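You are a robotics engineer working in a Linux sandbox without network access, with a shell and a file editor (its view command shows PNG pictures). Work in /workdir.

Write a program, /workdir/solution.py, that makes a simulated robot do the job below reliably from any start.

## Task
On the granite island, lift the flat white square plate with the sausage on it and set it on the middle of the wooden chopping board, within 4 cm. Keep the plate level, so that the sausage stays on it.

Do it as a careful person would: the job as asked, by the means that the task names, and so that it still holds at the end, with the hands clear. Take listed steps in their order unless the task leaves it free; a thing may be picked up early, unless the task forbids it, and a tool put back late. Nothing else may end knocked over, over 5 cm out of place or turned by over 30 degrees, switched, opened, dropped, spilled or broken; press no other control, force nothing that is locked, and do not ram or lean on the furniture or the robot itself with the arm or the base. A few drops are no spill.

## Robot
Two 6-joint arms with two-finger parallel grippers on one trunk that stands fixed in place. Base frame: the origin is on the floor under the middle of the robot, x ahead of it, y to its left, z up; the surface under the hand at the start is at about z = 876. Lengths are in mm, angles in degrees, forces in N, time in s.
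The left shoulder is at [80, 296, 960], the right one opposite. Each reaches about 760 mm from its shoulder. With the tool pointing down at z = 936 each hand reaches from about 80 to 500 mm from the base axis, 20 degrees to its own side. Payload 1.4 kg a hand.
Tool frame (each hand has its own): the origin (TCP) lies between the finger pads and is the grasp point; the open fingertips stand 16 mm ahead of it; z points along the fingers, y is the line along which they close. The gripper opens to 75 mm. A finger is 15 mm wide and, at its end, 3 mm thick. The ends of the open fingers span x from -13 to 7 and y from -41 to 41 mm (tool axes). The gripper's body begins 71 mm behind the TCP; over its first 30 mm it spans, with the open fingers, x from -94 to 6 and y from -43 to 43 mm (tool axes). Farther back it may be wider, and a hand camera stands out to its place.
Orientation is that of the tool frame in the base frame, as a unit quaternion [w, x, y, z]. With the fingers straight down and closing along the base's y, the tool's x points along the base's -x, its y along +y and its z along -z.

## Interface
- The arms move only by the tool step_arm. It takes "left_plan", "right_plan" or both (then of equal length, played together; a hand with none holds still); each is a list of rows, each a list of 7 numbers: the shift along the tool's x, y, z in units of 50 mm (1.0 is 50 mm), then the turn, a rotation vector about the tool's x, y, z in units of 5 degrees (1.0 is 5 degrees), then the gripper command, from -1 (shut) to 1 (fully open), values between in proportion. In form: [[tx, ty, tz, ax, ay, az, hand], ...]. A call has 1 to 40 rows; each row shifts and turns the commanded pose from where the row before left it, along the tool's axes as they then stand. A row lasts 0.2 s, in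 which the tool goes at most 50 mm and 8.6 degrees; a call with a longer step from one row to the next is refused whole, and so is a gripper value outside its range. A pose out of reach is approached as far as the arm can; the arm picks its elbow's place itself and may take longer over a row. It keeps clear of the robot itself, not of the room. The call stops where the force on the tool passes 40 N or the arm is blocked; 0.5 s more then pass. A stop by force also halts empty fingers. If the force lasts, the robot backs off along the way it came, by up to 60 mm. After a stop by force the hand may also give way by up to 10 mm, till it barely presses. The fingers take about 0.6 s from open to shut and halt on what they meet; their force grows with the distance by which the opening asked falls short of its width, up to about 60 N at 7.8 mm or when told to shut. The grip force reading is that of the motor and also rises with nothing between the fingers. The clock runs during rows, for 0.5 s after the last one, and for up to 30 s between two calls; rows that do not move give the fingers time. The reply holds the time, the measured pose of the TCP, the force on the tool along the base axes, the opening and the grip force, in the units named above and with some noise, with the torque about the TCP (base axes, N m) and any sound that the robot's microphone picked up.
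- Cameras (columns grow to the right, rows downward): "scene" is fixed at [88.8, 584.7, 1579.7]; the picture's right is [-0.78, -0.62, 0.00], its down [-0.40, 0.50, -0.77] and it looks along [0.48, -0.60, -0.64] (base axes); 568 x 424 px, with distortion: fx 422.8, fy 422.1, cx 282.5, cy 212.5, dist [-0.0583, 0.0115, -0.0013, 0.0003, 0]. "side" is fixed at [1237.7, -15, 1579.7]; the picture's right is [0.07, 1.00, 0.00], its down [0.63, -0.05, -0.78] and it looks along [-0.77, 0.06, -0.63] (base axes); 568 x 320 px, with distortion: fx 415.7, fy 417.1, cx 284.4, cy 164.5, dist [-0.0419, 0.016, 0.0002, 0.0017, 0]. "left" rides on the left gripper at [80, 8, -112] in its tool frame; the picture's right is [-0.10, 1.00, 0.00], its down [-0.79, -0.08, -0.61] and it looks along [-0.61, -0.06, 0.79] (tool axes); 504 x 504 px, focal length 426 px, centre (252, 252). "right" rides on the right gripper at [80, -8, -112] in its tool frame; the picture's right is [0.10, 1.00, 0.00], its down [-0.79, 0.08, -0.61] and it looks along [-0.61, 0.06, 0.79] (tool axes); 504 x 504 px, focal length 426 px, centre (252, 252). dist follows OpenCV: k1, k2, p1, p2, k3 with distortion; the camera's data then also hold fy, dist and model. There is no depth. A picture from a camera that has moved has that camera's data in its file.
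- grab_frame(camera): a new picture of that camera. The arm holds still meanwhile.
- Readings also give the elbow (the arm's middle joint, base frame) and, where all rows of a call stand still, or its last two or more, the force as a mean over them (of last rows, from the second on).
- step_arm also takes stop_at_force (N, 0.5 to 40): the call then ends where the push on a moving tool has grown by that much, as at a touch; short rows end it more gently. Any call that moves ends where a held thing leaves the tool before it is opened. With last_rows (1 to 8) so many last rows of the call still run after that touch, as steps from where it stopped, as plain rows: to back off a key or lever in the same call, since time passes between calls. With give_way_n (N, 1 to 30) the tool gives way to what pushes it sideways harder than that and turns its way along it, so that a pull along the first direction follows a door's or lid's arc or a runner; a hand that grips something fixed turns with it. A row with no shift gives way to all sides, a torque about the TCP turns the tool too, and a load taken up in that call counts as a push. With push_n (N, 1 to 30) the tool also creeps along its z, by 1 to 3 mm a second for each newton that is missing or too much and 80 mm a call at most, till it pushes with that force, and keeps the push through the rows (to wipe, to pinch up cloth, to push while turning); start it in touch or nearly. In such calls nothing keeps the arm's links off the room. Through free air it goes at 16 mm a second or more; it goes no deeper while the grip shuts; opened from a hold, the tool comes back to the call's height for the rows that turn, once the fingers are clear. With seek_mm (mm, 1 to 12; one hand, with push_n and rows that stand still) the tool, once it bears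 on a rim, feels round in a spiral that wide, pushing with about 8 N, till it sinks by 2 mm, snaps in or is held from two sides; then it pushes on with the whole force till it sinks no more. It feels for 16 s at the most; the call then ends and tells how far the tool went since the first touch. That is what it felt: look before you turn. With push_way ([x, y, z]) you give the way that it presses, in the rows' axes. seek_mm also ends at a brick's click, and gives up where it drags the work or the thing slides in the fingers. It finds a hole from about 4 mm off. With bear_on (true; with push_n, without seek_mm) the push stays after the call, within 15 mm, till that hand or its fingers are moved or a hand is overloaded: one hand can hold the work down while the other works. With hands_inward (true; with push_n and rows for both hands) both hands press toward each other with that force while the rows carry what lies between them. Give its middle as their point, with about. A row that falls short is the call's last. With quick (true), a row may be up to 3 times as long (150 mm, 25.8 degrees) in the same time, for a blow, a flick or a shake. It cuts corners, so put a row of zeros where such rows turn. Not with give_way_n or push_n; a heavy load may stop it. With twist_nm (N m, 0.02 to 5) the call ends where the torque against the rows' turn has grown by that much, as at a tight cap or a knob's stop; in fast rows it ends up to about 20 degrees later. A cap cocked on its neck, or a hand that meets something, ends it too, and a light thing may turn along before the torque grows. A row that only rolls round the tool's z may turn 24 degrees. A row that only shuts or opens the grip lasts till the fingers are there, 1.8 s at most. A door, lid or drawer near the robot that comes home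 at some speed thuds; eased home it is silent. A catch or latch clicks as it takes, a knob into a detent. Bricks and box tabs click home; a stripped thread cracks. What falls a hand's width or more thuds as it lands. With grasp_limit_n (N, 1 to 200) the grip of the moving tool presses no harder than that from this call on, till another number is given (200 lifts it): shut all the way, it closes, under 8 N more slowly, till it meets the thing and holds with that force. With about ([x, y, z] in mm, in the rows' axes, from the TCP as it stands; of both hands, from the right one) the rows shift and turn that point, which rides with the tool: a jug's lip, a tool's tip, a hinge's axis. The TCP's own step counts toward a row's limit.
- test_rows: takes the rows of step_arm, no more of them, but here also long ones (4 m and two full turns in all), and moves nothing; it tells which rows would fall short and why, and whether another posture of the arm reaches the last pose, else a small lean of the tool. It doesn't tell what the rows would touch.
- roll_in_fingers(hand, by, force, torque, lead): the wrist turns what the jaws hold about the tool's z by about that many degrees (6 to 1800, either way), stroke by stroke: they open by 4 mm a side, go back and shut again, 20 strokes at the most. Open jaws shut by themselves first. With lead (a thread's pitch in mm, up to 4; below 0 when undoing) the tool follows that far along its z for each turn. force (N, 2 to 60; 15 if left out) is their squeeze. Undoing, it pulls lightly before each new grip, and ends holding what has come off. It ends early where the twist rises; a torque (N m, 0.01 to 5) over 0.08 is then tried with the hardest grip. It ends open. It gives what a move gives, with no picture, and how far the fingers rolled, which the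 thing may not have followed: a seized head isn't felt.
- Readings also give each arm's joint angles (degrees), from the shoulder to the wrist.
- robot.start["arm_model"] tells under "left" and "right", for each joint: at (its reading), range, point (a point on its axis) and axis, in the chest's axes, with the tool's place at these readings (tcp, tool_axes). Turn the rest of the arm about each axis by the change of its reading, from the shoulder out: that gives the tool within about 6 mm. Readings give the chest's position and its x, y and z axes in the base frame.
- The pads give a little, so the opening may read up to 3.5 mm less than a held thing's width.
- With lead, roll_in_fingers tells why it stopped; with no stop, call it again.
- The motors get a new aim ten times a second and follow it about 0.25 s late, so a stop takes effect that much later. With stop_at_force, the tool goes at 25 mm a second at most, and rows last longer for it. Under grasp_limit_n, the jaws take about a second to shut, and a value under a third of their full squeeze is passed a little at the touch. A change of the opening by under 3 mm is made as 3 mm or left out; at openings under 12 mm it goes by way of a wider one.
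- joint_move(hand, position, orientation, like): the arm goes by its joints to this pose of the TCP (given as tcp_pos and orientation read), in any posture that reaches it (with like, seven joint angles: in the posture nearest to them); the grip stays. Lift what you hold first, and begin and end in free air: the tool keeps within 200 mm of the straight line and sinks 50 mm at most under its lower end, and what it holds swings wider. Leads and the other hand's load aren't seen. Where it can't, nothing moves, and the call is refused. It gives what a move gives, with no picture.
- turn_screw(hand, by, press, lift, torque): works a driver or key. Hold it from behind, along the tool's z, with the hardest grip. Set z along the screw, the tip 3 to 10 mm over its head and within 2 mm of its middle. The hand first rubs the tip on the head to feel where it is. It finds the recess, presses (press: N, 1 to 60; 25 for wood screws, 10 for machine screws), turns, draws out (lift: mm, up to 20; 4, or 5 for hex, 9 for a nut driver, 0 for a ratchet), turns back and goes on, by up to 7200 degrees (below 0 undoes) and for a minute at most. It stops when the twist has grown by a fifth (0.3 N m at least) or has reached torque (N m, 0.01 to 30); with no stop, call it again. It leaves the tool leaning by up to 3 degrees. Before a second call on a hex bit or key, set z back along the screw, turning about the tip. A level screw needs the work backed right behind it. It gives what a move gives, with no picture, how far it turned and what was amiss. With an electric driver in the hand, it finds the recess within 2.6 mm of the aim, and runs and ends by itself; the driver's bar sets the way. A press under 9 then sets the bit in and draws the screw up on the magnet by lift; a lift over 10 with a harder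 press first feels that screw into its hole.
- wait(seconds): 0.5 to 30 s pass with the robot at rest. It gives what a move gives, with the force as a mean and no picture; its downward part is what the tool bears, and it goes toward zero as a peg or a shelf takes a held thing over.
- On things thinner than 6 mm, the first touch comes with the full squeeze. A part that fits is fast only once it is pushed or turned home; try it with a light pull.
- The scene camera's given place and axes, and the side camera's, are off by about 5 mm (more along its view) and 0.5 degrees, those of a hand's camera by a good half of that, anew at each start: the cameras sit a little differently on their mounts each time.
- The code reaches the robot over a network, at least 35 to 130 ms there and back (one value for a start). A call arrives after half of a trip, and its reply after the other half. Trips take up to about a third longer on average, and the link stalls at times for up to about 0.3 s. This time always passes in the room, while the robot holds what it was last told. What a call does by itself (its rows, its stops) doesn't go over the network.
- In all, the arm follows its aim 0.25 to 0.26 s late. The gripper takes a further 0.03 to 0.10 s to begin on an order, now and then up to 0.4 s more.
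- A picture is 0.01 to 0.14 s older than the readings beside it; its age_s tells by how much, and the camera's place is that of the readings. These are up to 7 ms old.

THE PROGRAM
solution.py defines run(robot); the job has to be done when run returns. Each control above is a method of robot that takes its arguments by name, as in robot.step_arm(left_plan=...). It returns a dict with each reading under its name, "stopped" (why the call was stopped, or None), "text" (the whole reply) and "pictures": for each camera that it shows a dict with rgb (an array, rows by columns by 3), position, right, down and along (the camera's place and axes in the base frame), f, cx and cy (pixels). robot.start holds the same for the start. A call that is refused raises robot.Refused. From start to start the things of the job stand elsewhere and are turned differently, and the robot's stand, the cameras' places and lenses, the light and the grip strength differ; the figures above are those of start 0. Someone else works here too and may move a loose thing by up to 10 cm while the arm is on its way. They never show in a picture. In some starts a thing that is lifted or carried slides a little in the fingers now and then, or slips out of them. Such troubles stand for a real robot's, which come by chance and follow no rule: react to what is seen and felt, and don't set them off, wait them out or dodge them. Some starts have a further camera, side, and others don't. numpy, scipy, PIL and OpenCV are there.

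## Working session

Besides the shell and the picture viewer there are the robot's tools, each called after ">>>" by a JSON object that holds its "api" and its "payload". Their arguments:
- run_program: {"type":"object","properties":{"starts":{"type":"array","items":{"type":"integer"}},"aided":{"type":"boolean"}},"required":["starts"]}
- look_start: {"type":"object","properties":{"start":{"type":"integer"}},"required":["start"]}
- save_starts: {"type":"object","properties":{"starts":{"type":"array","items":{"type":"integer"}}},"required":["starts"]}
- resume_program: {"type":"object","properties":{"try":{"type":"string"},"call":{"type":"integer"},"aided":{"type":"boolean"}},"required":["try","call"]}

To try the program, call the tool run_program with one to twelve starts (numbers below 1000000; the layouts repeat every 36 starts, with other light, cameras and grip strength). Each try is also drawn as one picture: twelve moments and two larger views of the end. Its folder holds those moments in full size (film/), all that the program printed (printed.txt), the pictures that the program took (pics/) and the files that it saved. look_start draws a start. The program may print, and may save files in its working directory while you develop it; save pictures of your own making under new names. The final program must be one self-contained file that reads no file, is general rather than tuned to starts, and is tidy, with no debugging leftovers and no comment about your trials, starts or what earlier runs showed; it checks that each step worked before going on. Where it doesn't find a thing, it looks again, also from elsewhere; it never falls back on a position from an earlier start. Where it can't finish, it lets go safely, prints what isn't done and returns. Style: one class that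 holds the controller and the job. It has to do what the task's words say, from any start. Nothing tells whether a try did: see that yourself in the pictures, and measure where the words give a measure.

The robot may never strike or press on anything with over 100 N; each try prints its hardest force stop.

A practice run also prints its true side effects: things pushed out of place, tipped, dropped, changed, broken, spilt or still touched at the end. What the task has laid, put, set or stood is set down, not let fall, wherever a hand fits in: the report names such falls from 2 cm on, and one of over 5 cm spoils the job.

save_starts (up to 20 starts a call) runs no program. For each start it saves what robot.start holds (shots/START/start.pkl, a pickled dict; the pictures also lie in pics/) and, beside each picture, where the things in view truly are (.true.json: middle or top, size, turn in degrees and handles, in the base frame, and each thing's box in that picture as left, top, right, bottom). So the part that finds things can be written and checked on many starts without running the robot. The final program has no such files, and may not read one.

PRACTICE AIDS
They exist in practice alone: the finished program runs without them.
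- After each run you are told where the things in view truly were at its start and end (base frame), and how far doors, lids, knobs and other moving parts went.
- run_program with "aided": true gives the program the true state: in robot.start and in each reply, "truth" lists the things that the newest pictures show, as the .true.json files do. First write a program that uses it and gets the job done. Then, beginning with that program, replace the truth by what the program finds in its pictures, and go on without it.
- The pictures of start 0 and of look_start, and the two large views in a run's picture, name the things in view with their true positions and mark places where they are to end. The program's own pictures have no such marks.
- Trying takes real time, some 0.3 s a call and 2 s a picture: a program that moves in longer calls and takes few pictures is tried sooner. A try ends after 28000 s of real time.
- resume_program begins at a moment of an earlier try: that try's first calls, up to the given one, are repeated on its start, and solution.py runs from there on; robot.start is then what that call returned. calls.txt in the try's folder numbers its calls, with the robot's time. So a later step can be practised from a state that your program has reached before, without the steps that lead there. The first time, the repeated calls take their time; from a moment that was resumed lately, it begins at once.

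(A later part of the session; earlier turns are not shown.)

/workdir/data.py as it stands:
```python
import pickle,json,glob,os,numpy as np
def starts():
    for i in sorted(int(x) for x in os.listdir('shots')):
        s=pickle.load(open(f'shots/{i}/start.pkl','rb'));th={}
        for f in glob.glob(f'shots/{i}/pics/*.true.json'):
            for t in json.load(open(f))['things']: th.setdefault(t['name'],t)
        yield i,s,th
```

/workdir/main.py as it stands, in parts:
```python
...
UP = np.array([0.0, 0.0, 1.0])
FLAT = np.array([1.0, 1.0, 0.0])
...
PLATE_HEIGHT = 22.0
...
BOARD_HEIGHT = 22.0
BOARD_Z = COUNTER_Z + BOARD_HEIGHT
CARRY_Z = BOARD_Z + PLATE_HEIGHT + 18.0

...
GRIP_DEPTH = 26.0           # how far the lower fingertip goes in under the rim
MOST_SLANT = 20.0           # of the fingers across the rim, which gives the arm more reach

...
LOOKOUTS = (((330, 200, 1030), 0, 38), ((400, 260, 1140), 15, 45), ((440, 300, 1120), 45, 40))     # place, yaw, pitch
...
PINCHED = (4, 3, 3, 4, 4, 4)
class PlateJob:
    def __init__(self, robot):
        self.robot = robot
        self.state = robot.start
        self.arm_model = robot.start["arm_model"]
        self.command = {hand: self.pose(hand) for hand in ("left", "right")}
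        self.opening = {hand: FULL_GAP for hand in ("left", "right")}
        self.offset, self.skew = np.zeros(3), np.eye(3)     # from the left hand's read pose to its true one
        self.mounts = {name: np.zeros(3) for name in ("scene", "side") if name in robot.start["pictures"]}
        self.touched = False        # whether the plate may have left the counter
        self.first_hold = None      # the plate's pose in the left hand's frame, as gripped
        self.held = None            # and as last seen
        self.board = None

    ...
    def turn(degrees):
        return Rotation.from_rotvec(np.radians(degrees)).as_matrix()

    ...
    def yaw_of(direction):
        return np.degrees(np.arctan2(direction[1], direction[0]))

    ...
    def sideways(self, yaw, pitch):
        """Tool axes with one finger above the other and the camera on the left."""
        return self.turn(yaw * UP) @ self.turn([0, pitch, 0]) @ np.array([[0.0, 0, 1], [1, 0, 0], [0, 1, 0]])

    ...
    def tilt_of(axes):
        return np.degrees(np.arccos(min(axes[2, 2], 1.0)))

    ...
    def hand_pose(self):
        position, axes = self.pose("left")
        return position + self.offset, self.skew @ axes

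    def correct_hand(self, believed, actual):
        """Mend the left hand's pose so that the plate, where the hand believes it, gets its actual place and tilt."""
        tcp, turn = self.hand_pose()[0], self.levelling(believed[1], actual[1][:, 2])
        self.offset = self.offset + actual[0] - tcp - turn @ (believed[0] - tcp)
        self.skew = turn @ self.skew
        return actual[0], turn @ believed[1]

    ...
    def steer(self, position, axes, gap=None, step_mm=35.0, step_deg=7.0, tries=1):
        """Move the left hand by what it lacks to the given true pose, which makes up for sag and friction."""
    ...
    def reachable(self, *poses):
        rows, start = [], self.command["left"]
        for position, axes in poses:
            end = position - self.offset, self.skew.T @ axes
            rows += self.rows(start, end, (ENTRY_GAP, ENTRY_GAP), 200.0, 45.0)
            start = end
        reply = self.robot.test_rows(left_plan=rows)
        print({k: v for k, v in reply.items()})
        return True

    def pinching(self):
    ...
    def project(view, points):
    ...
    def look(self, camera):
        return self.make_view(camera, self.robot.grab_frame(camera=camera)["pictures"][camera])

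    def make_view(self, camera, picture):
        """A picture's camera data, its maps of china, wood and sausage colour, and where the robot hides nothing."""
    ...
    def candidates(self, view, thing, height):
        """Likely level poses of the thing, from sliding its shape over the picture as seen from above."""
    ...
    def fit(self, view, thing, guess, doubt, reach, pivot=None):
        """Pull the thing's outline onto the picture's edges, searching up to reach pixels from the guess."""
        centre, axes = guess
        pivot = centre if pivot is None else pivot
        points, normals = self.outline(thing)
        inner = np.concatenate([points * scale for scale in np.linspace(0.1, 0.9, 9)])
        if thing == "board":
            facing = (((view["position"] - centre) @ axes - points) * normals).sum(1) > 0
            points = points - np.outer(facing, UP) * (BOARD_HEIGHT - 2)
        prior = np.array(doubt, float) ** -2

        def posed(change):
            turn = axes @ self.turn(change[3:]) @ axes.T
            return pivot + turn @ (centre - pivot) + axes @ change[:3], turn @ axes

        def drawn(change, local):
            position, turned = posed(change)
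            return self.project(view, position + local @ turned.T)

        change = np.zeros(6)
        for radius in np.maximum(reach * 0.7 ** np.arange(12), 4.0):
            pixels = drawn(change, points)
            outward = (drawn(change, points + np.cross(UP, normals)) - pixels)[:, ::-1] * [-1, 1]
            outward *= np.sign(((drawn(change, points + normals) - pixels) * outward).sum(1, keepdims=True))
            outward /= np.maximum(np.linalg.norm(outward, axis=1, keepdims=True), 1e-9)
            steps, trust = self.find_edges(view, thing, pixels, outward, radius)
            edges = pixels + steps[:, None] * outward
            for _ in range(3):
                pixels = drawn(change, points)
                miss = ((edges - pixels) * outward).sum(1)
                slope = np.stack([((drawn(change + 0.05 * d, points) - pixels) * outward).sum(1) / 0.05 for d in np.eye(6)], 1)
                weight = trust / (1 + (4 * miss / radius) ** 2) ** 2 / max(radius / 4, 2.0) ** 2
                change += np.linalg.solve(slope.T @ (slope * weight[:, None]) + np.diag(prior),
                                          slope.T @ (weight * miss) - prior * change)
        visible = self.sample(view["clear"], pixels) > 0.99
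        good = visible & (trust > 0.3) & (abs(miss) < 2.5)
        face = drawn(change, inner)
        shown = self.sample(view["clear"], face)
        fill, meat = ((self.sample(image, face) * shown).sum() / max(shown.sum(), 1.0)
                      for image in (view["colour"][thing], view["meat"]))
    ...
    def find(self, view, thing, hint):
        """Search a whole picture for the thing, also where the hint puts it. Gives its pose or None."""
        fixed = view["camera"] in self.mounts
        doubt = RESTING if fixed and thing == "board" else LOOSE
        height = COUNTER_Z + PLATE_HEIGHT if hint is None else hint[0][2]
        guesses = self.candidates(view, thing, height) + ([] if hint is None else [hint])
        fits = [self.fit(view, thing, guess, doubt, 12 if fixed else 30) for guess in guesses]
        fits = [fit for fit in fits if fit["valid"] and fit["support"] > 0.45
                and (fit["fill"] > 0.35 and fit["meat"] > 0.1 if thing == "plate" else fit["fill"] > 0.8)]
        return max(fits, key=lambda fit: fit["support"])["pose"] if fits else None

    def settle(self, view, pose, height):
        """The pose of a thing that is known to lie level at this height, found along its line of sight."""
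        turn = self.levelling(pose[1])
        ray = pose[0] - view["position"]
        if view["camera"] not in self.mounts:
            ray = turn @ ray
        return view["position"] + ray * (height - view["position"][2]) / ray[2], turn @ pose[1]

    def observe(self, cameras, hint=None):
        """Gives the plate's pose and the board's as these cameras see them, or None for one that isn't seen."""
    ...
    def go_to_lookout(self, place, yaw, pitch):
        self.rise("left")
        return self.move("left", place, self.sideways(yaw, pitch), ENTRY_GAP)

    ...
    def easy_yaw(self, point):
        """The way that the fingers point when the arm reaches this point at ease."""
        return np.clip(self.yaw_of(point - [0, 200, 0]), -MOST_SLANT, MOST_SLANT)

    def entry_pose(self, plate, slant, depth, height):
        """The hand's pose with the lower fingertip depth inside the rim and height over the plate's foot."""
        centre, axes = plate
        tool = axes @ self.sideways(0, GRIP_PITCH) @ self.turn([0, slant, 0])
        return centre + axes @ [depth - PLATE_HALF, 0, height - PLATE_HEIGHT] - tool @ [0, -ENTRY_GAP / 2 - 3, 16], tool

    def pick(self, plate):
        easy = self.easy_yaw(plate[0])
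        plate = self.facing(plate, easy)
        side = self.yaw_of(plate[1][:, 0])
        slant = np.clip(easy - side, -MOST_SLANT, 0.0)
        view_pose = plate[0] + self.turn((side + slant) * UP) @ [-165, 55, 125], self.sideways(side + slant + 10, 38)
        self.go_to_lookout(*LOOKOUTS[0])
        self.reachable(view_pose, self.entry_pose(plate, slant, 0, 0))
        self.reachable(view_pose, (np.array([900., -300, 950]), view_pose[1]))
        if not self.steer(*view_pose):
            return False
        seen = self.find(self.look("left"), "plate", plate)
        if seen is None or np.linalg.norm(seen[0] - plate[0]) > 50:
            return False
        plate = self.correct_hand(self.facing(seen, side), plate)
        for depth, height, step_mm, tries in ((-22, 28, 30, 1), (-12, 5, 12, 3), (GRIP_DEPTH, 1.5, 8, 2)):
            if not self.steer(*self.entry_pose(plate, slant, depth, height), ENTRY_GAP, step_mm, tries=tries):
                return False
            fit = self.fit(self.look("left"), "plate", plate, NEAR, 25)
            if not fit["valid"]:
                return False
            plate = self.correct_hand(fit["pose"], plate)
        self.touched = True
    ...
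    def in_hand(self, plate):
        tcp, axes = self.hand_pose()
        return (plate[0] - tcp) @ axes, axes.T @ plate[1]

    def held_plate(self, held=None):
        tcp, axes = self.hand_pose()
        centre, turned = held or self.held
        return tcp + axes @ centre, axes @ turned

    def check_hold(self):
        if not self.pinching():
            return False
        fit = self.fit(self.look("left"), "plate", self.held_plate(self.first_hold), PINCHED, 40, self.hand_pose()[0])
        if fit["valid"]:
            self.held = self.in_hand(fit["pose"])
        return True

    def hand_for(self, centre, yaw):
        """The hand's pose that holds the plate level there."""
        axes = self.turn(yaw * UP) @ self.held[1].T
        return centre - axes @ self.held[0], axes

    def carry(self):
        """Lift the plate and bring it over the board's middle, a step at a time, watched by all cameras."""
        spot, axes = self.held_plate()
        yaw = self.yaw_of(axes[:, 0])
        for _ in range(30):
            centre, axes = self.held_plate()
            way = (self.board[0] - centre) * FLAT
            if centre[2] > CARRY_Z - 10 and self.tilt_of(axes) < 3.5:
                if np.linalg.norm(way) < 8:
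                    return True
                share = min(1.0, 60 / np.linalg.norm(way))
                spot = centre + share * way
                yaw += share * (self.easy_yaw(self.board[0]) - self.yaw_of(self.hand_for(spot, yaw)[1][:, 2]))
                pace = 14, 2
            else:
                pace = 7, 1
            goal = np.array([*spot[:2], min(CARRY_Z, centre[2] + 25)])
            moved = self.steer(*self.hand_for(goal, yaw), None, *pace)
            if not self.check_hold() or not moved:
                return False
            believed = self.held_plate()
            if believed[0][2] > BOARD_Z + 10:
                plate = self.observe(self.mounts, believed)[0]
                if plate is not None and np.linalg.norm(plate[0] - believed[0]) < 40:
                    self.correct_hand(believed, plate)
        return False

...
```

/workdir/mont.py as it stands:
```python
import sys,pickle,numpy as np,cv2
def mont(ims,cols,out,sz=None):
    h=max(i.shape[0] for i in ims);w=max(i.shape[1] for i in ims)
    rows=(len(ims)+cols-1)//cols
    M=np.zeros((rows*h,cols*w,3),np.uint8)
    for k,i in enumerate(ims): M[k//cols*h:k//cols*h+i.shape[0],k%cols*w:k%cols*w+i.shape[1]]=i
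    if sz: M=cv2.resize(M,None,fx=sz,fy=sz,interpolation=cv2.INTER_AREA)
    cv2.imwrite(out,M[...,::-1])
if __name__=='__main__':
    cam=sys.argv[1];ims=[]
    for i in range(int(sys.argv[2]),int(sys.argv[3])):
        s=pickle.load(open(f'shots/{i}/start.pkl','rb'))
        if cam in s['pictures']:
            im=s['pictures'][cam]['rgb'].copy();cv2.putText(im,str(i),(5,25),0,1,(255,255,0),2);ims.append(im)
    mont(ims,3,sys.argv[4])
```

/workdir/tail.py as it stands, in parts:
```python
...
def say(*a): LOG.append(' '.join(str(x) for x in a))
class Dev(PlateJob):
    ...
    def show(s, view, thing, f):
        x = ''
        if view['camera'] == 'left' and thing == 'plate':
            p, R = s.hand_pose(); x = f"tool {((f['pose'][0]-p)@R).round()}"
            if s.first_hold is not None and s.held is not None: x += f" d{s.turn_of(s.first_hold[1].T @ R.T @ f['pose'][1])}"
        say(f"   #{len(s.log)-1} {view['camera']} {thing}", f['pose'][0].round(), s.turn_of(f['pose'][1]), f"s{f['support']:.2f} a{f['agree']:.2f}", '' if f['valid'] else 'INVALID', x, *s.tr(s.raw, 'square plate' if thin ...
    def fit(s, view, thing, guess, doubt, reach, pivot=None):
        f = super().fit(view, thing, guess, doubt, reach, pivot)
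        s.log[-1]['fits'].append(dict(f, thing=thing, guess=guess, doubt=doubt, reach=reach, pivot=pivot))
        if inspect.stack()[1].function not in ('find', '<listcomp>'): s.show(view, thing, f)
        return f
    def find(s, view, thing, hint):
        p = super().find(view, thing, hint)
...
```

View /workdir/v/a.png

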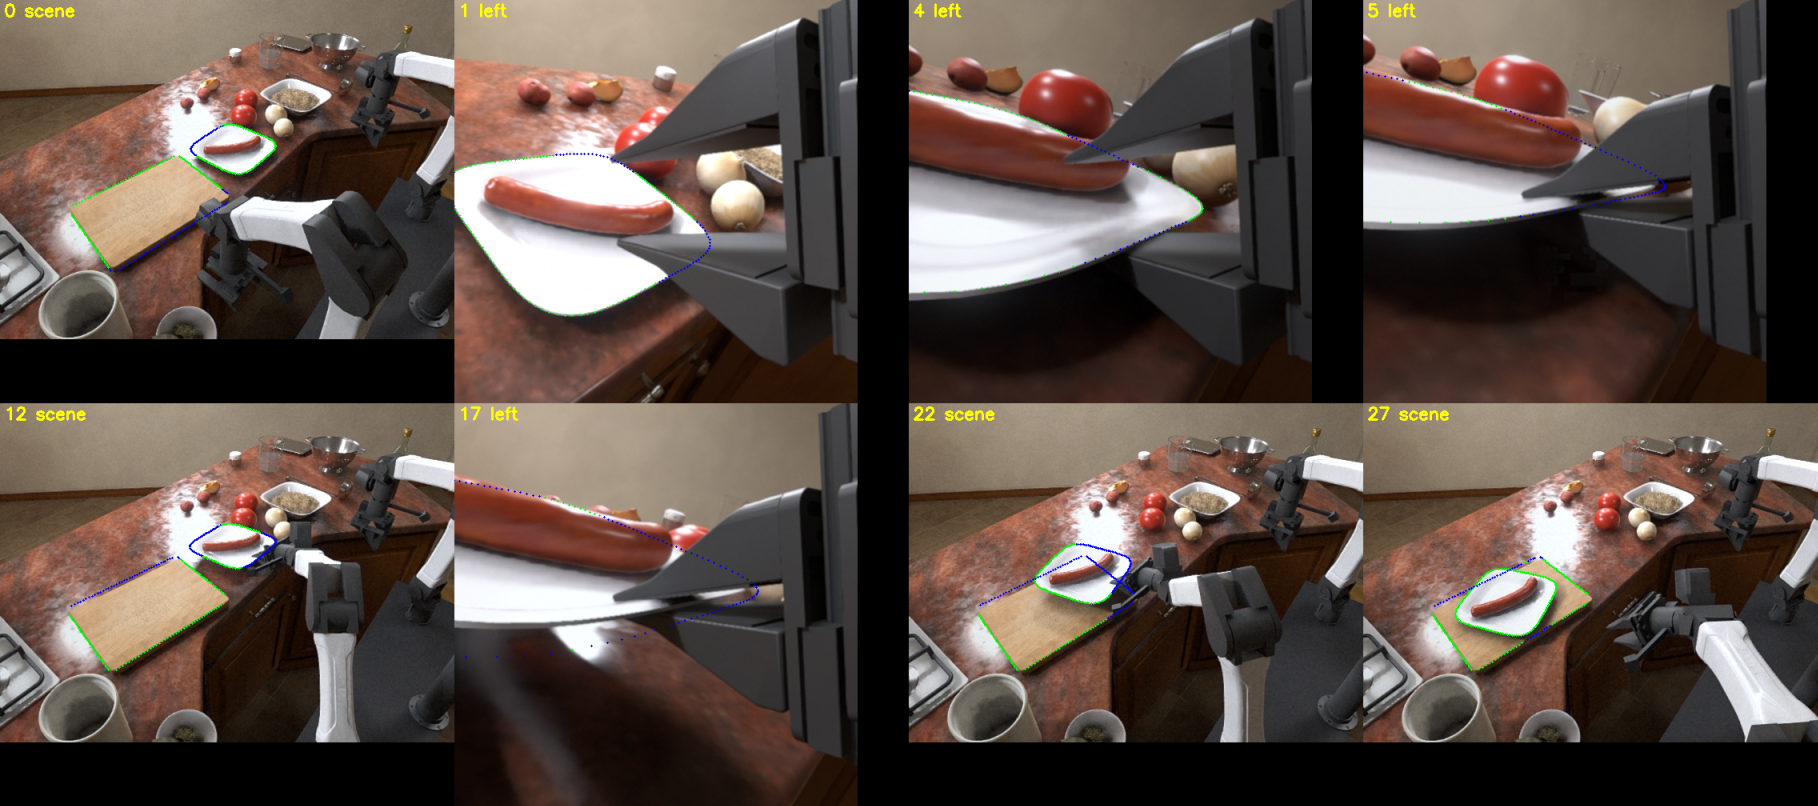

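```bash
cd /workdir && cat > t3.py <<'E'
from data import *
import main as M, cv2
from mont import mont
class R: pass
ims=[]
for i,s,th in starts():
    if i not in (0,9,14,20,23,26,30,31,33,36,13,17): continue
    r=R();r.start=s;j=M.PlateJob(r);B=np.array(th['board']['top'])
    for c in('scene','side'):
        v=j.make_view(c,s['pictures'][c]);u=j.project(v,B[None])[0].astype(int)
        im=cv2.copyMakeBorder(s['pictures'][c]['rgb'],200,200,200,200,0);w=cv2.copyMakeBorder(v['colour']['board'],200,200,200,200,0)
        a=im[u[1]+200-85:u[1]+200+85,u[0]+200-125:u[0]+200+125].copy()
        cs=cv2.findContours((w[u[1]+200-85:u[1]+200+85,u[0]+200-125:u[0]+200+125]>.5).astype(np.uint8),cv2.RETR_EXTERNAL,cv2.CHAIN_APPROX_NONE)[0]
        a=cv2.resize(a,None,fx=1.5,fy=1.5,interpolation=cv2.INTER_CUBIC)
        for p in max(cs,key=len)[::4,0]: a[min(int(p[1]*1.5+.7),254),min(int(p[0]*1.5+.7),374)]=(0,0,255)
        cv2.putText(a,f'{i} {c}',(3,14),0,.5,(255,255,0),1);ims.append(a)
mont(ims[:20],5,'v/a.png')
E
python t3.py
```

```text
(no output)
```

View /workdir/v/a.png

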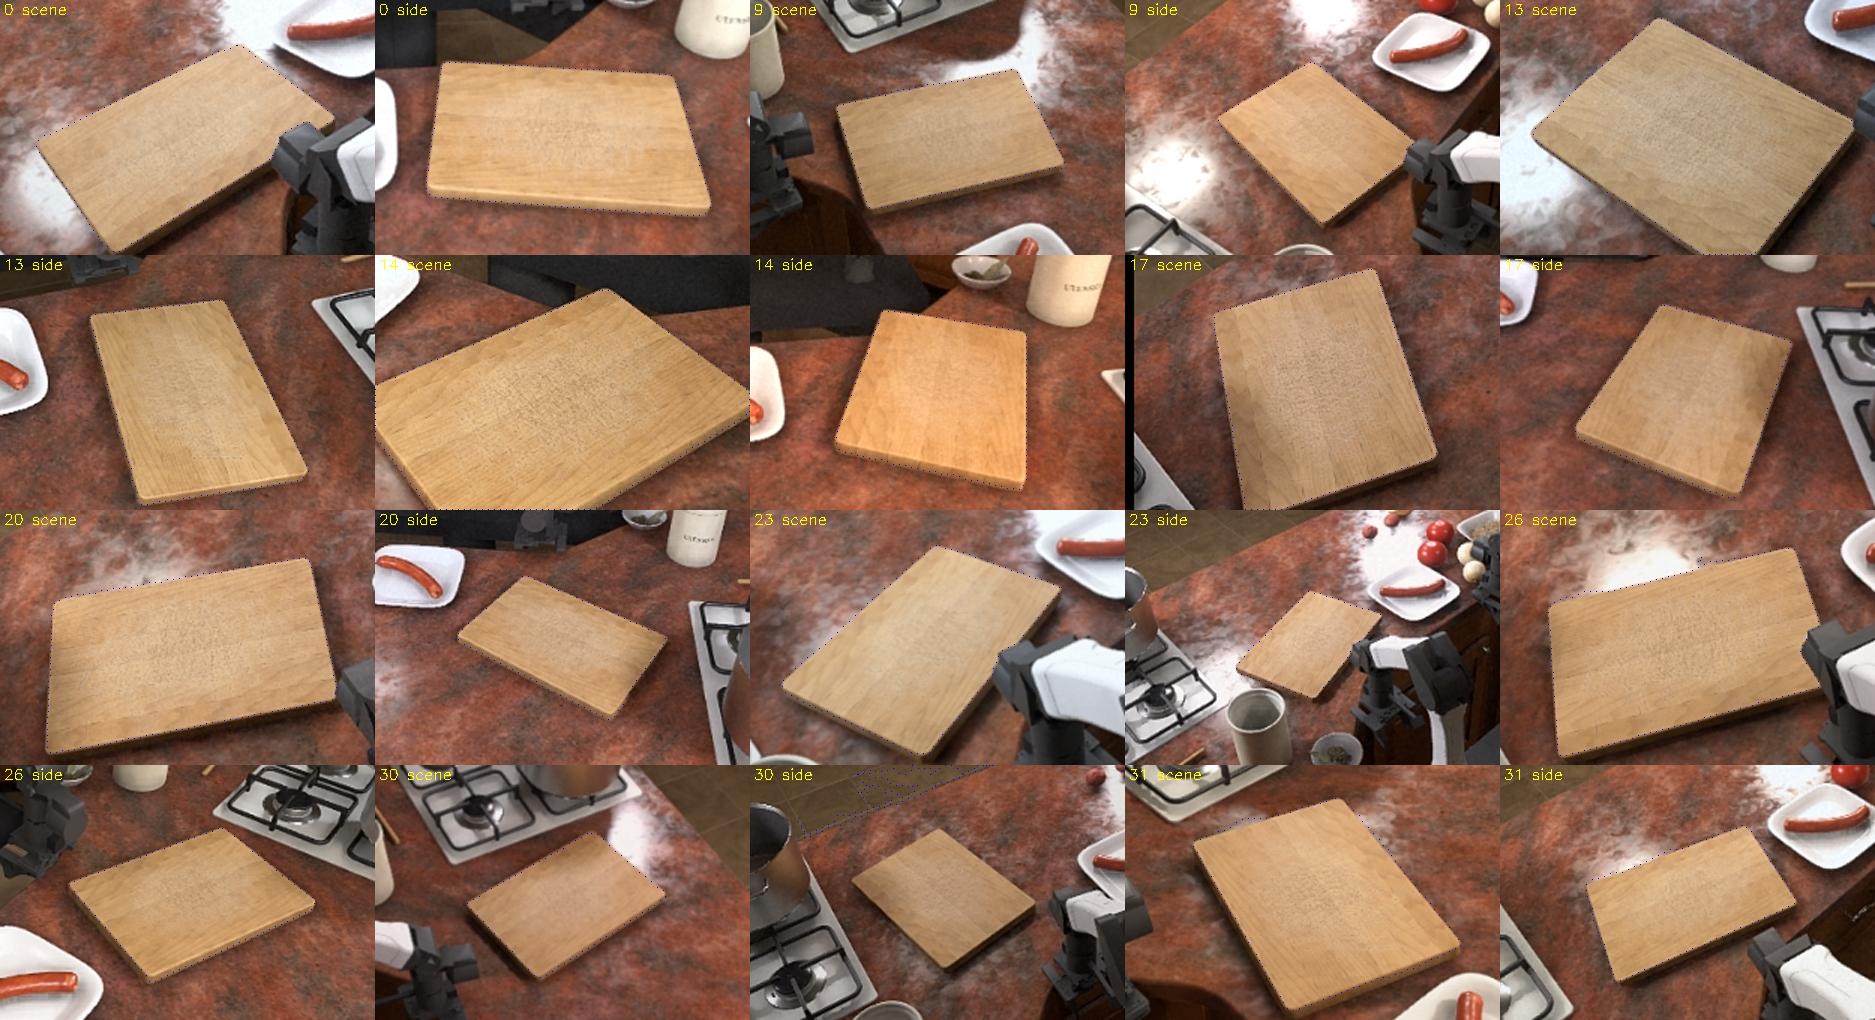

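```bash
cd /workdir && cat > rep.py <<'E'
def rep(old,new,path='main.py'):
    s=open(path).read();assert s.count(old)==1,(s.count(old),old);open(path,'w').write(s.replace(old,new))
def between(a,b,new,path='main.py'):
    s=open(path).read();i=s.index(a);k=s.index(b,i);open(path,'w').write(s[:i]+new+s[k:])
E
python - <<'E'
from rep import *
rep('''        if thing == "board":
            facing = (((view["position"] - centre) @ axes - points) * normals).sum(1) > 0
            points = points - np.outer(facing, UP) * (BOARD_HEIGHT - 2)
        prior''','''        slack = np.zeros(len(points))
        if thing == "board":
            # On a side that faces the camera, the wood ends at the top or at the foot, as the light falls.
            facing = (((view["position"] - centre) @ axes - points) * normals).sum(1) > 0
            top, points = points, points - np.outer(facing, UP) * BOARD_HEIGHT / 2
            slack = np.linalg.norm(np.subtract(*(self.project(view, centre + p @ axes.T) for p in (top, points))), axis=1)
        prior''')
rep('''        for radius in np.maximum(reach * 0.7 ** np.arange(12), 4.0):''','''        for radius in np.maximum(reach * 0.7 ** np.arange(12), 4.0 + min(slack.max(), 12.0)):''')
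rep('''                miss = ((edges - pixels) * outward).sum(1)
''','''                miss = ((edges - pixels) * outward).sum(1)
                miss -= np.clip(miss, -slack, slack)
''')
rep('''weight = trust / (1 + (4 * miss / radius) ** 2) ** 2 / max(radius / 4, 2.0) ** 2''','''weight = trust / (1 + (4 * miss / radius) ** 2) ** 2 / (max(radius / 4, 2.0) + slack) ** 2''')
between('''        guesses = self.candidates(view, thing, height)''','''    def settle''','''        best, least = None, 0.3
        for guess in ([] if hint is None else [hint]) + self.candidates(view, thing, height):
            fit = self.fit(view, thing, guess, doubt, 12 if fixed else 30)
            right_colour = fit["fill"] > 0.35 and fit["meat"] > 0.1 if thing == "plate" else fit["fill"] > 0.8
            if right_colour and fit["valid"] and fit["support"] > max(least, 0.45 - 0.15 * (fit["agree"] > 0.85)):
                best, least = fit["pose"], fit["support"] + 0.04
        return best

''')
rep('''        reply = self.robot.test_rows(left_plan=rows)
        print({k: v for k, v in reply.items()})
        return True
''','''        return "short" not in self.robot.test_rows(left_plan=rows)["text"]
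''')
between('''    def pick(self, plate):''','''        seen = self.find(''','''    def view_pose(self, plate, slant):
        """The hand's pose from which its camera sees most of the plate."""
        yaw = self.yaw_of(plate[1][:, 0]) + slant
        return plate[0] + self.turn((yaw - 10) * UP) @ [-165, 55, 125], self.sideways(yaw, 38)

    def choose_grip(self, plate):
        """The plate with its x axis pointing in from the side to grip, and the fingers' slant; or None."""
        plate = self.facing(plate, self.easy_yaw(plate[0]))
        for quarter in (0, -90, 90):
            turned = plate[0], plate[1] @ self.turn(quarter * UP)
            for slant in SLANTS:
                position, axes = self.entry_pose(turned, slant, GRIP_DEPTH + 10, 0)
                lifting = position + 120 * UP, self.turn(-10 * turned[1][:, 1]) @ axes
                if self.reachable(self.view_pose(turned, slant), self.entry_pose(turned, slant, -22, 28), (position, axes), lifting):
                    return turned, slant
        return None

    def pick(self, plate):
        self.go_to_lookout(*LOOKOUTS[0])
        grip = self.choose_grip(plate)
        if grip is None or not self.steer(*self.view_pose(*grip)):
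            return False
        plate, slant = grip
''')
rep('''self.correct_hand(self.facing(seen, side), plate)''','''self.correct_hand(self.facing(seen, self.yaw_of(plate[1][:, 0])), plate)''')
rep('''MOST_SLANT = 20.0           # of the fingers across the rim, which gives the arm more reach''','''SLANTS = (0, -8, -15, -22)  # slanting the fingers across the rim gives the arm more reach''')
rep('''np.clip(self.yaw_of(point - [0, 200, 0]), -MOST_SLANT, MOST_SLANT)''','''np.clip(self.yaw_of(point - [0, 240, 0]), -20, 15)''')
rep('''CARRY_Z = BOARD_Z + PLATE_HEIGHT + 18.0''','''CARRY_Z = BOARD_Z + PLATE_HEIGHT + 17.0''')
between('''        fit = self.fit(self.look("left"), "plate", self.held_plate(self.first_hold)''','''    def hand_for''','''        view, least = self.look("left"), 0.1
        for held, reach in ((self.first_hold, 8), (self.first_hold, 40), (self.held, 8), (self.held, 40)):
            fit = self.fit(view, "plate", self.held_plate(held), PINCHED, reach, self.hand_pose()[0])
            if fit["support"] > least and fit["agree"] > 0.45:
                self.held, least = self.in_hand(fit["pose"]), fit["support"] + 0.03
        return True

''')
between('''        yaw = self.yaw_of(axes[:, 0])
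        for _ in range(30):''','''            moved = self.steer''','''        yaw = self.yaw_of(axes[:, 0])
        height = CARRY_Z - 10       # the joints' friction lets the hand rise once it moves sideways
        for _ in range(30):
            centre, axes = self.held_plate()
            way = (self.board[0] - centre) * FLAT
            goal_z, pace = min(height, centre[2] + 25), (7, 1)
            if centre[2] > CARRY_Z - 15 and self.tilt_of(axes) < 4:
                if np.linalg.norm(way) < 8:
                    return True
                share = min(1.0, 60 / np.linalg.norm(way))
                spot, height, pace = centre + share * way, CARRY_Z, (14, 2)
                yaw += share * (self.easy_yaw(self.board[0]) - self.yaw_of(self.hand_for(spot, yaw)[1][:, 2]))
            goal = np.array([*spot[:2], goal_z])
''')
rep('''        if inspect.stack()[1].function not in ('find', '<listcomp>'): s.show(view, thing, f)
        return f
''','''        if inspect.stack()[1].function == 'pick': s.show(view, thing, f)
        s.view = view
        return f
    def check_hold(s):
        ok = super().check_hold()
        if ok:
            fs = s.log[-1]['fits']; hp = s.held_plate()[0]
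            f = min(fs, key=lambda f: np.linalg.norm(f['pose'][0] - hp)); s.show(s.view, 'plate', f)
            if np.linalg.norm(f['pose'][0] - hp) > .01: say('   HOLD UNSEEN')
        return ok
    def choose_grip(s, plate):
        g = super().choose_grip(plate); say('grip', g and (round(s.yaw_of(g[0][1][:, 0])), g[1])); return g
''','tail.py')
E
cat > t1.py <<'E'
from data import *
import main as M, sys
from multiprocessing import Pool
np.set_printoptions(precision=1,suppress=True,linewidth=200)
class R:
    def grab_frame(s,camera): return s.start
def one(a):
    i,s,th=a;out=[]
    P=np.array(th['square plate']['centre'])+[0,0,11];B=np.array(th['board']['top'])
    for c in('scene','side'):
        r=R();r.start=s;j=M.PlateJob(r);p,b=j.observe([c])
        out.append([999,999] if p is None or b is None else (b[0]-p[0]-B+P)[:2])
    return out
if __name__=='__main__':
    E=np.array(Pool().map(one,list(starts())));n=np.linalg.norm(E,axis=2)
    print(n.round().astype(int).T,E.mean(0),n.mean(0))
E
python t1.py; cat main.py tail.py > solution.py
```

```text
[[ 8 10  7  3  0  3 10  4  2  2  7  4  3  1  3  2  6  3  1  6  3  3  2  4  5  2  2  1  2  0  5 10  5  5 10  1  7  2  1  5]
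 [ 4  3  5  3  2  7  8  8  2  5  1  4  1  2  7  0  2  1  3  5  5  1  4  2  7  2  7  7  9  4  5  2  6  8  3  3  3  5  2  7]] [[-0.7  0.4]
 [-0.8 -0.4]] [4.  4.2]
```

>>> {"api": "run_program", "payload": {"starts": [40,41,42,43,44,45,46,47], "aided": true}}

```text
start 40: the program ran to its end; ended at 118 s after 119 calls; force stops 0; side effects: none; picture: runs/010_start40/film.png
truly, at the start (base frame, mm): square plate middle [628.0, -137.0, 925.0], turned 90.0 degrees; board top [836.0, 243.0, 936.0], turned 82.0 degrees; onion middle [553.0, -324.0, 947.0], turned 109.0 degrees; spice dish middle [317.0, 410.0, 930.0], turned 90.0 degrees; bay leaf middle [342.0, 437.0, 935.0], turned 48.0 degrees; bay leaf middle [306.0, 445.0, 936.0], turned 108.0 degrees; onion middle [617.0, -380.0, 952.0], turned 89.0 degrees; smoked sausage middle [626.0, -138.0, 934.0]; tomato middle [707.0, -298.0, 948.0]; utensil crock middle [440.0, 520.0, 994.0], turned 90.0 degrees; square bowl middle [625.0, -531.0, 945.0], turned 84.0 degrees; vegetable cupboard drawer middle [695.0, -117.0, 758.0], slid to 0.0 (shut 0.0, open 370.0); tomato middle [775.0, -410.0, 947.0]
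truly, at the end (base frame, mm): square plate middle [761.0, 118.0, 947.0], turned 103.0 degrees; board top [836.0, 243.0, 936.0], turned 82.0 degrees; spice dish middle [317.0, 410.0, 930.0], turned 90.0 degrees; bay leaf middle [342.0, 437.0, 935.0], turned 48.0 degrees; bay leaf middle [306.0, 445.0, 936.0], turned 108.0 degrees; onion middle [553.0, -324.0, 947.0], turned 109.0 degrees; utensil crock middle [440.0, 520.0, 994.0], turned 90.0 degrees; onion middle [617.0, -380.0, 952.0], turned 89.0 degrees; square bowl middle [625.0, -531.0, 945.0], turned 84.0 degrees; smoked sausage middle [759.0, 116.0, 956.0]
truly, parts that move: vegetable cupboard drawer slides from 0 (shut) to 370 (open) mm: 0 at the start, 0 to 0 on the way, 0 at the end
Not done: the plate is not on the middle of the board.

start 41: the program ran to its end; ended at 56 s after 57 calls; force stops 0; side effects: none; picture: runs/010_start41/film.png
truly, at the start (base frame, mm): square plate middle [528.0, 13.0, 925.0], turned 90.0 degrees; board top [705.0, 396.0, 936.0], turned 77.0 degrees; onion middle [453.0, -174.0, 947.0], turned 109.0 degrees; onion middle [517.0, -230.0, 952.0], turned 89.0 degrees; square bowl middle [525.0, -381.0, 945.0], turned 84.0 degrees; spice dish middle [217.0, 560.0, 930.0], turned 90.0 degrees; bay leaf middle [242.0, 587.0, 935.0], turned 48.0 degrees; bay leaf middle [206.0, 595.0, 936.0], turned 108.0 degrees; tomato middle [607.0, -148.0, 948.0]; smoked sausage middle [526.0, 12.0, 934.0]; tomato middle [675.0, -260.0, 947.0]; utensil crock middle [340.0, 670.0, 994.0], turned 90.0 degrees; ladle middle [540.0, -605.0, 958.0], turned -178.0 degrees; vegetable cupboard drawer middle [595.0, 33.0, 758.0], slid to 0.0 (shut 0.0,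 open 370.0); wooden board middle [705.0, 396.0, 925.0], turned 77.0 degrees
truly, at the end (base frame, mm): square plate middle [700.0, 391.0, 947.0], turned 104.0 degrees; board top [705.0, 396.0, 936.0], turned 77.0 degrees; square bowl middle [525.0, -381.0, 945.0], turned 84.0 degrees; ladle middle [540.0, -605.0, 958.0], turned -178.0 degrees; onion middle [453.0, -174.0, 947.0], turned 109.0 degrees; onion middle [517.0, -230.0, 952.0], turned 89.0 degrees; olive oil bottle middle [270.0, -750.0, 1058.0], turned 100.0 degrees; spice dish middle [217.0, 560.0, 930.0], turned 90.0 degrees; bay leaf middle [242.0, 587.0, 935.0], turned 48.0 degrees; vegetable cupboard drawer middle [595.0, 33.0, 758.0], slid to 0.0 (shut 0.0, open 370.0); bay leaf middle [206.0, 595.0, 936.0], turned 108.0 degrees; smoked sausage middle [698.0, 389.0, 956.0]; wooden board middle [705.0, 396.0, 925.0], turned 77.0 degrees; tomato middle [607.0, -148.0, 948.0]
truly, parts that move: vegetable cupboard drawer slides from 0 (shut) to 370 (open) mm: 0 at the start, 0 to 0 on the way, 0 at the end
Done: the plate stands 6 mm from the board's middle.

start 42: the program ran to its end; ended at 55 s after 58 calls; force stops 0; side effects: none; picture: runs/010_start42/film.png
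truly, at the start (base frame, mm): square plate middle [528.0, -87.0, 925.0], turned 90.0 degrees; board top [682.0, 274.0, 936.0], turned -20.0 degrees; bay leaf middle [242.0, 487.0, 935.0], turned 48.0 degrees; spice dish middle [217.0, 460.0, 930.0], turned 90.0 degrees; bay leaf middle [206.0, 495.0, 936.0], turned 108.0 degrees; onion middle [453.0, -274.0, 947.0], turned 109.0 degrees; utensil crock middle [340.0, 570.0, 994.0], turned 90.0 degrees; onion middle [517.0, -330.0, 952.0], turned 89.0 degrees; square bowl middle [525.0, -481.0, 945.0], turned 84.0 degrees; smoked sausage middle [526.0, -88.0, 934.0]; tomato middle [607.0, -248.0, 948.0]; tomato middle [675.0, -360.0, 947.0]; vegetable cupboard drawer middle [595.0, -67.0, 758.0], slid to 0.0 (shut 0.0, open 370.0); wooden spoon middle [440.0, 810.0, 922.0], turned 94.0 degrees; ladle middle [540.0, -705.0, 958.0], turned -178.0 degrees
truly, at the end (base frame, mm): square plate middle [679.0, 268.0, 947.0], turned 93.0 degrees; board top [682.0, 274.0, 936.0], turned -20.0 degrees; onion middle [453.0, -274.0, 947.0], turned 109.0 degrees; onion middle [517.0, -330.0, 952.0], turned 89.0 degrees; square bowl middle [525.0, -481.0, 945.0], turned 84.0 degrees; spice dish middle [217.0, 460.0, 930.0], turned 90.0 degrees; bay leaf middle [242.0, 487.0, 935.0], turned 48.0 degrees; bay leaf middle [206.0, 495.0, 936.0], turned 108.0 degrees; smoked sausage middle [677.0, 267.0, 956.0]; utensil crock middle [340.0, 570.0, 994.0], turned 90.0 degrees; wooden board middle [682.0, 274.0, 925.0], turned -20.0 degrees; ladle middle [540.0, -705.0, 958.0], turned -178.0 degrees; tomato middle [607.0, -248.0, 948.0]; tomato middle [675.0, -360.0, 947.0]
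truly, parts that move: vegetable cupboard drawer slides from 0 (shut) to 370 (open) mm: 0 at the start, 0 to 0 on the way, 0 at the end
Done: the plate stands 6 mm from the board's middle.

start 43: the program ran to its end; ended at 61 s after 60 calls; force stops 0; side effects: none; picture: runs/010_start43/film.png
truly, at the start (base frame, mm): square plate middle [528.0, -37.0, 925.0], turned 90.0 degrees; board top [646.0, 316.0, 936.0], turned 97.0 degrees; onion middle [453.0, -224.0, 947.0], turned 109.0 degrees; onion middle [517.0, -280.0, 952.0], turned 89.0 degrees; spice dish middle [217.0, 510.0, 930.0], turned 90.0 degrees; square bowl middle [525.0, -431.0, 945.0], turned 84.0 degrees; bay leaf middle [242.0, 537.0, 935.0], turned 48.0 degrees; smoked sausage middle [526.0, -38.0, 934.0]; bay leaf middle [206.0, 545.0, 936.0], turned 108.0 degrees; tomato middle [607.0, -198.0, 948.0]; wooden board middle [646.0, 316.0, 925.0], turned 97.0 degrees; tomato middle [675.0, -310.0, 947.0]; utensil crock middle [340.0, 620.0, 994.0], turned 90.0 degrees; vegetable cupboard drawer middle [595.0, -17.0, 758.0], slid to 0.0 (shut 0.0, open 370.0); ladle middle [540.0, -655.0, 958.0], turned -178.0 degrees
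truly, at the end (base frame, mm): square plate middle [647.0, 314.0, 947.0], turned 96.0 degrees; board top [646.0, 316.0, 936.0], turned 96.0 degrees; onion middle [453.0, -224.0, 947.0], turned 109.0 degrees; square bowl middle [525.0, -431.0, 945.0], turned 84.0 degrees; onion middle [517.0, -280.0, 952.0], turned 89.0 degrees; ladle middle [540.0, -655.0, 958.0], turned -178.0 degrees; spice dish middle [217.0, 510.0, 930.0], turned 90.0 degrees; smoked sausage middle [644.0, 313.0, 956.0]; wooden board middle [646.0, 316.0, 925.0], turned 96.0 degrees; bay leaf middle [242.0, 537.0, 935.0], turned 48.0 degrees; bay leaf middle [206.0, 545.0, 936.0], turned 108.0 degrees; olive oil bottle middle [270.0, -800.0, 1058.0], turned 100.0 degrees; tomato middle [607.0, -198.0, 948.0]; utensil crock middle [340.0, 620.0, 994.0], turned 90.0 degrees; vegetable cupboard drawer middle [595.0, -17.0, 758.0], slid to 0.0 (shut 0.0, open 370.0); tomato middle [675.0, -310.0, 947.0]
truly, parts that move: vegetable cupboard drawer slides from 0 (shut) to 370 (open) mm: 0 at the start, 0 to 0 on the way, 0 at the end
Done: the plate stands 2 mm from the board's middle.

start 44: the program ran to its end; ended at 64 s after 63 calls; force stops 0; side effects: none; picture: runs/010_start44/film.png
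truly, at the start (base frame, mm): square plate middle [528.0, -37.0, 925.0], turned 90.0 degrees; board top [764.0, 346.0, 936.0], turned 107.0 degrees; onion middle [453.0, -224.0, 947.0], turned 109.0 degrees; onion middle [517.0, -280.0, 952.0], turned 89.0 degrees; spice dish middle [217.0, 510.0, 930.0], turned 90.0 degrees; square bowl middle [525.0, -431.0, 945.0], turned 84.0 degrees; bay leaf middle [242.0, 537.0, 935.0], turned 48.0 degrees; smoked sausage middle [526.0, -38.0, 934.0]; bay leaf middle [206.0, 545.0, 936.0], turned 108.0 degrees; tomato middle [607.0, -198.0, 948.0]; tomato middle [675.0, -310.0, 947.0]; utensil crock middle [340.0, 620.0, 994.0], turned 90.0 degrees; vegetable cupboard drawer middle [595.0, -17.0, 758.0], slid to 0.0 (shut 0.0, open 370.0); ladle middle [540.0, -655.0, 958.0], turned -178.0 degrees
truly, at the end (base frame, mm): square plate middle [766.0, 343.0, 947.0], turned 98.0 degrees; board top [764.0, 346.0, 936.0], turned 107.0 degrees; onion middle [453.0, -224.0, 947.0], turned 109.0 degrees; square bowl middle [525.0, -431.0, 945.0], turned 84.0 degrees; onion middle [517.0, -280.0, 952.0], turned 89.0 degrees; ladle middle [540.0, -655.0, 958.0], turned -178.0 degrees; spice dish middle [217.0, 510.0, 930.0], turned 90.0 degrees; bay leaf middle [242.0, 537.0, 935.0], turned 48.0 degrees; bay leaf middle [206.0, 545.0, 936.0], turned 108.0 degrees; olive oil bottle middle [270.0, -800.0, 1058.0], turned 100.0 degrees; tomato middle [607.0, -198.0, 948.0]; utensil crock middle [340.0, 620.0, 994.0], turned 90.0 degrees; vegetable cupboard drawer middle [595.0, -17.0, 758.0], slid to 0.0 (shut 0.0, open 370.0); tomato middle [675.0, -310.0, 947.0]; lid middle [270.0, -800.0, 1195.0], turned 100.0 degrees
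truly, parts that move: vegetable cupboard drawer slides from 0 (shut) to 370 (open) mm: 0 at the start, 0 to 0 on the way, 0 at the end
Done: the plate stands 3 mm from the board's middle.

start 45: the program ran to its end; ended at 60 s after 61 calls; force stops 0; side effects: none; picture: runs/010_start45/film.png
truly, at the start (base frame, mm): square plate middle [628.0, -137.0, 925.0], turned 90.0 degrees; board top [689.0, 204.0, 936.0], turned -13.0 degrees; spice dish middle [317.0, 410.0, 930.0], turned 90.0 degrees; onion middle [553.0, -324.0, 947.0], turned 109.0 degrees; bay leaf middle [342.0, 437.0, 935.0], turned 48.0 degrees; bay leaf middle [306.0, 445.0, 936.0], turned 108.0 degrees; onion middle [617.0, -380.0, 952.0], turned 89.0 degrees; smoked sausage middle [626.0, -138.0, 934.0]; tomato middle [707.0, -298.0, 948.0]; utensil crock middle [440.0, 520.0, 994.0], turned 90.0 degrees; square bowl middle [625.0, -531.0, 945.0], turned 84.0 degrees; vegetable cupboard drawer middle [695.0, -117.0, 758.0], slid to 0.0 (shut 0.0, open 370.0); wooden board middle [689.0, 204.0, 925.0], turned -13.0 degrees; tomato middle [775.0, -410.0, 947.0]
truly, at the end (base frame, mm): square plate middle [684.0, 205.0, 947.0], turned 95.0 degrees; board top [689.0, 204.0, 936.0], turned -13.0 degrees; spice dish middle [317.0, 410.0, 930.0], turned 90.0 degrees; bay leaf middle [342.0, 437.0, 935.0], turned 48.0 degrees; bay leaf middle [306.0, 445.0, 936.0], turned 108.0 degrees; onion middle [553.0, -324.0, 947.0], turned 109.0 degrees; utensil crock middle [440.0, 520.0, 994.0], turned 90.0 degrees; smoked sausage middle [685.0, 206.0, 955.0]; wooden board middle [689.0, 204.0, 925.0], turned -13.0 degrees; onion middle [617.0, -380.0, 952.0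], turned 89.0 degrees; square bowl middle [625.0, -531.0, 945.0], turned 84.0 degrees
truly, parts that move: vegetable cupboard drawer slides from 0 (shut) to 370 (open) mm: 0 at the start, 0 to 0 on the way, 0 at the end
Done: the plate stands 4 mm from the board's middle.

start 46: the program ran to its end; ended at 57 s after 60 calls; force stops 0; side effects: none; picture: runs/010_start46/film.png
truly, at the start (base frame, mm): square plate middle [528.0, 13.0, 925.0], turned 90.0 degrees; board top [618.0, 375.0, 936.0], turned -49.0 degrees; onion middle [453.0, -174.0, 947.0], turned 109.0 degrees; onion middle [517.0, -230.0, 952.0], turned 89.0 degrees; square bowl middle [525.0, -381.0, 945.0], turned 84.0 degrees; spice dish middle [217.0, 560.0, 930.0], turned 90.0 degrees; bay leaf middle [242.0, 587.0, 935.0], turned 48.0 degrees; bay leaf middle [206.0, 595.0, 936.0], turned 108.0 degrees; wooden board middle [618.0, 375.0, 925.0], turned -49.0 degrees; tomato middle [607.0, -148.0, 948.0]; smoked sausage middle [526.0, 12.0, 934.0]; tomato middle [675.0, -260.0, 947.0]; utensil crock middle [340.0, 670.0, 994.0], turned 90.0 degrees; ladle middle [540.0, -605.0, 958.0], turned -178.0 degrees; vegetable cupboard drawer middle [595.0, 33.0, 758.0], slid to 0.0 (shut 0.0, open 370.0)
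truly, at the end (base frame, mm): square plate middle [619.0, 377.0, 947.0], turned 103.0 degrees; board top [618.0, 375.0, 936.0], turned -49.0 degrees; square bowl middle [525.0, -381.0, 945.0], turned 84.0 degrees; ladle middle [540.0, -605.0, 958.0], turned -178.0 degrees; onion middle [453.0, -174.0, 947.0], turned 109.0 degrees; onion middle [517.0, -230.0, 952.0], turned 89.0 degrees; smoked sausage middle [617.0, 376.0, 956.0]; olive oil bottle middle [270.0, -750.0, 1058.0], turned 100.0 degrees; wooden board middle [618.0, 375.0, 925.0], turned -49.0 degrees; spice dish middle [217.0, 560.0, 930.0], turned 90.0 degrees; lid middle [270.0, -750.0, 1195.0], turned 100.0 degrees; bay leaf middle [242.0, 587.0, 935.0], turned 48.0 degrees; vegetable cupboard drawer middle [595.0, 33.0, 758.0], slid to 0.0 (shut 0.0, open 370.0); bay leaf middle [206.0, 595.0, 936.0], turned 108.0 degrees; tomato middle [607.0, -148.0, 948.0]; tomato middle [675.0, -260.0, 947.0]
truly, parts that move: vegetable cupboard drawer slides from 0 (shut) to 370 (open) mm: 0 at the start, 0 to 0 on the way, 0 at the end
Done: the plate stands 2 mm from the board's middle.

start 47: the program ran to its end; ended at 51 s after 54 calls; force stops 0; side effects: none; picture: runs/010_start47/film.png
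truly, at the start (base frame, mm): square plate middle [528.0, -37.0, 925.0], turned 90.0 degrees; board top [589.0, 228.0, 936.0], turned -178.0 degrees; onion middle [453.0, -224.0, 947.0], turned 109.0 degrees; onion middle [517.0, -280.0, 952.0], turned 89.0 degrees; spice dish middle [217.0, 510.0, 930.0], turned 90.0 degrees; wooden board middle [589.0, 228.0, 925.0], turned -178.0 degrees; square bowl middle [525.0, -431.0, 945.0], turned 84.0 degrees; bay leaf middle [242.0, 537.0, 935.0], turned 48.0 degrees; smoked sausage middle [526.0, -38.0, 934.0]; tomato middle [607.0, -198.0, 948.0]; bay leaf middle [206.0, 545.0, 936.0], turned 108.0 degrees; tomato middle [675.0, -310.0, 947.0]; utensil crock middle [340.0, 620.0, 994.0], turned 90.0 degrees; vegetable cupboard drawer middle [595.0, -17.0, 758.0], slid to 0.0 (shut 0.0, open 370.0); ladle middle [540.0, -655.0, 958.0], turned -178.0 degrees
truly, at the end (base frame, mm): square plate middle [592.0, 231.0, 947.0], turned 90.0 degrees; board top [589.0, 228.0, 936.0], turned -178.0 degrees; smoked sausage middle [590.0, 230.0, 956.0]; onion middle [453.0, -224.0, 947.0], turned 109.0 degrees; wooden board middle [589.0, 228.0, 925.0], turned -178.0 degrees; square bowl middle [525.0, -431.0, 945.0], turned 84.0 degrees; onion middle [517.0, -280.0, 952.0], turned 89.0 degrees; ladle middle [540.0, -655.0, 958.0], turned -178.0 degrees; spice dish middle [217.0, 510.0, 930.0], turned 90.0 degrees; bay leaf middle [242.0, 537.0, 935.0], turned 48.0 degrees; bay leaf middle [206.0, 545.0, 936.0], turned 108.0 degrees; olive oil bottle middle [270.0, -800.0, 1058.0], turned 100.0 degrees; tomato middle [607.0, -198.0, 948.0]; utensil crock middle [340.0, 620.0, 994.0], turned 90.0 degrees; vegetable cupboard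 drawer middle [595.0, -17.0, 758.0], slid to 0.0 (shut 0.0, open 370.0); tomato middle [675.0, -310.0, 947.0]
truly, parts that move: vegetable cupboard drawer slides from 0 (shut) to 370 (open) mm: 0 at the start, 0 to 0 on the way, 0 at the end
Done: the plate stands 4 mm from the board's middle.
```

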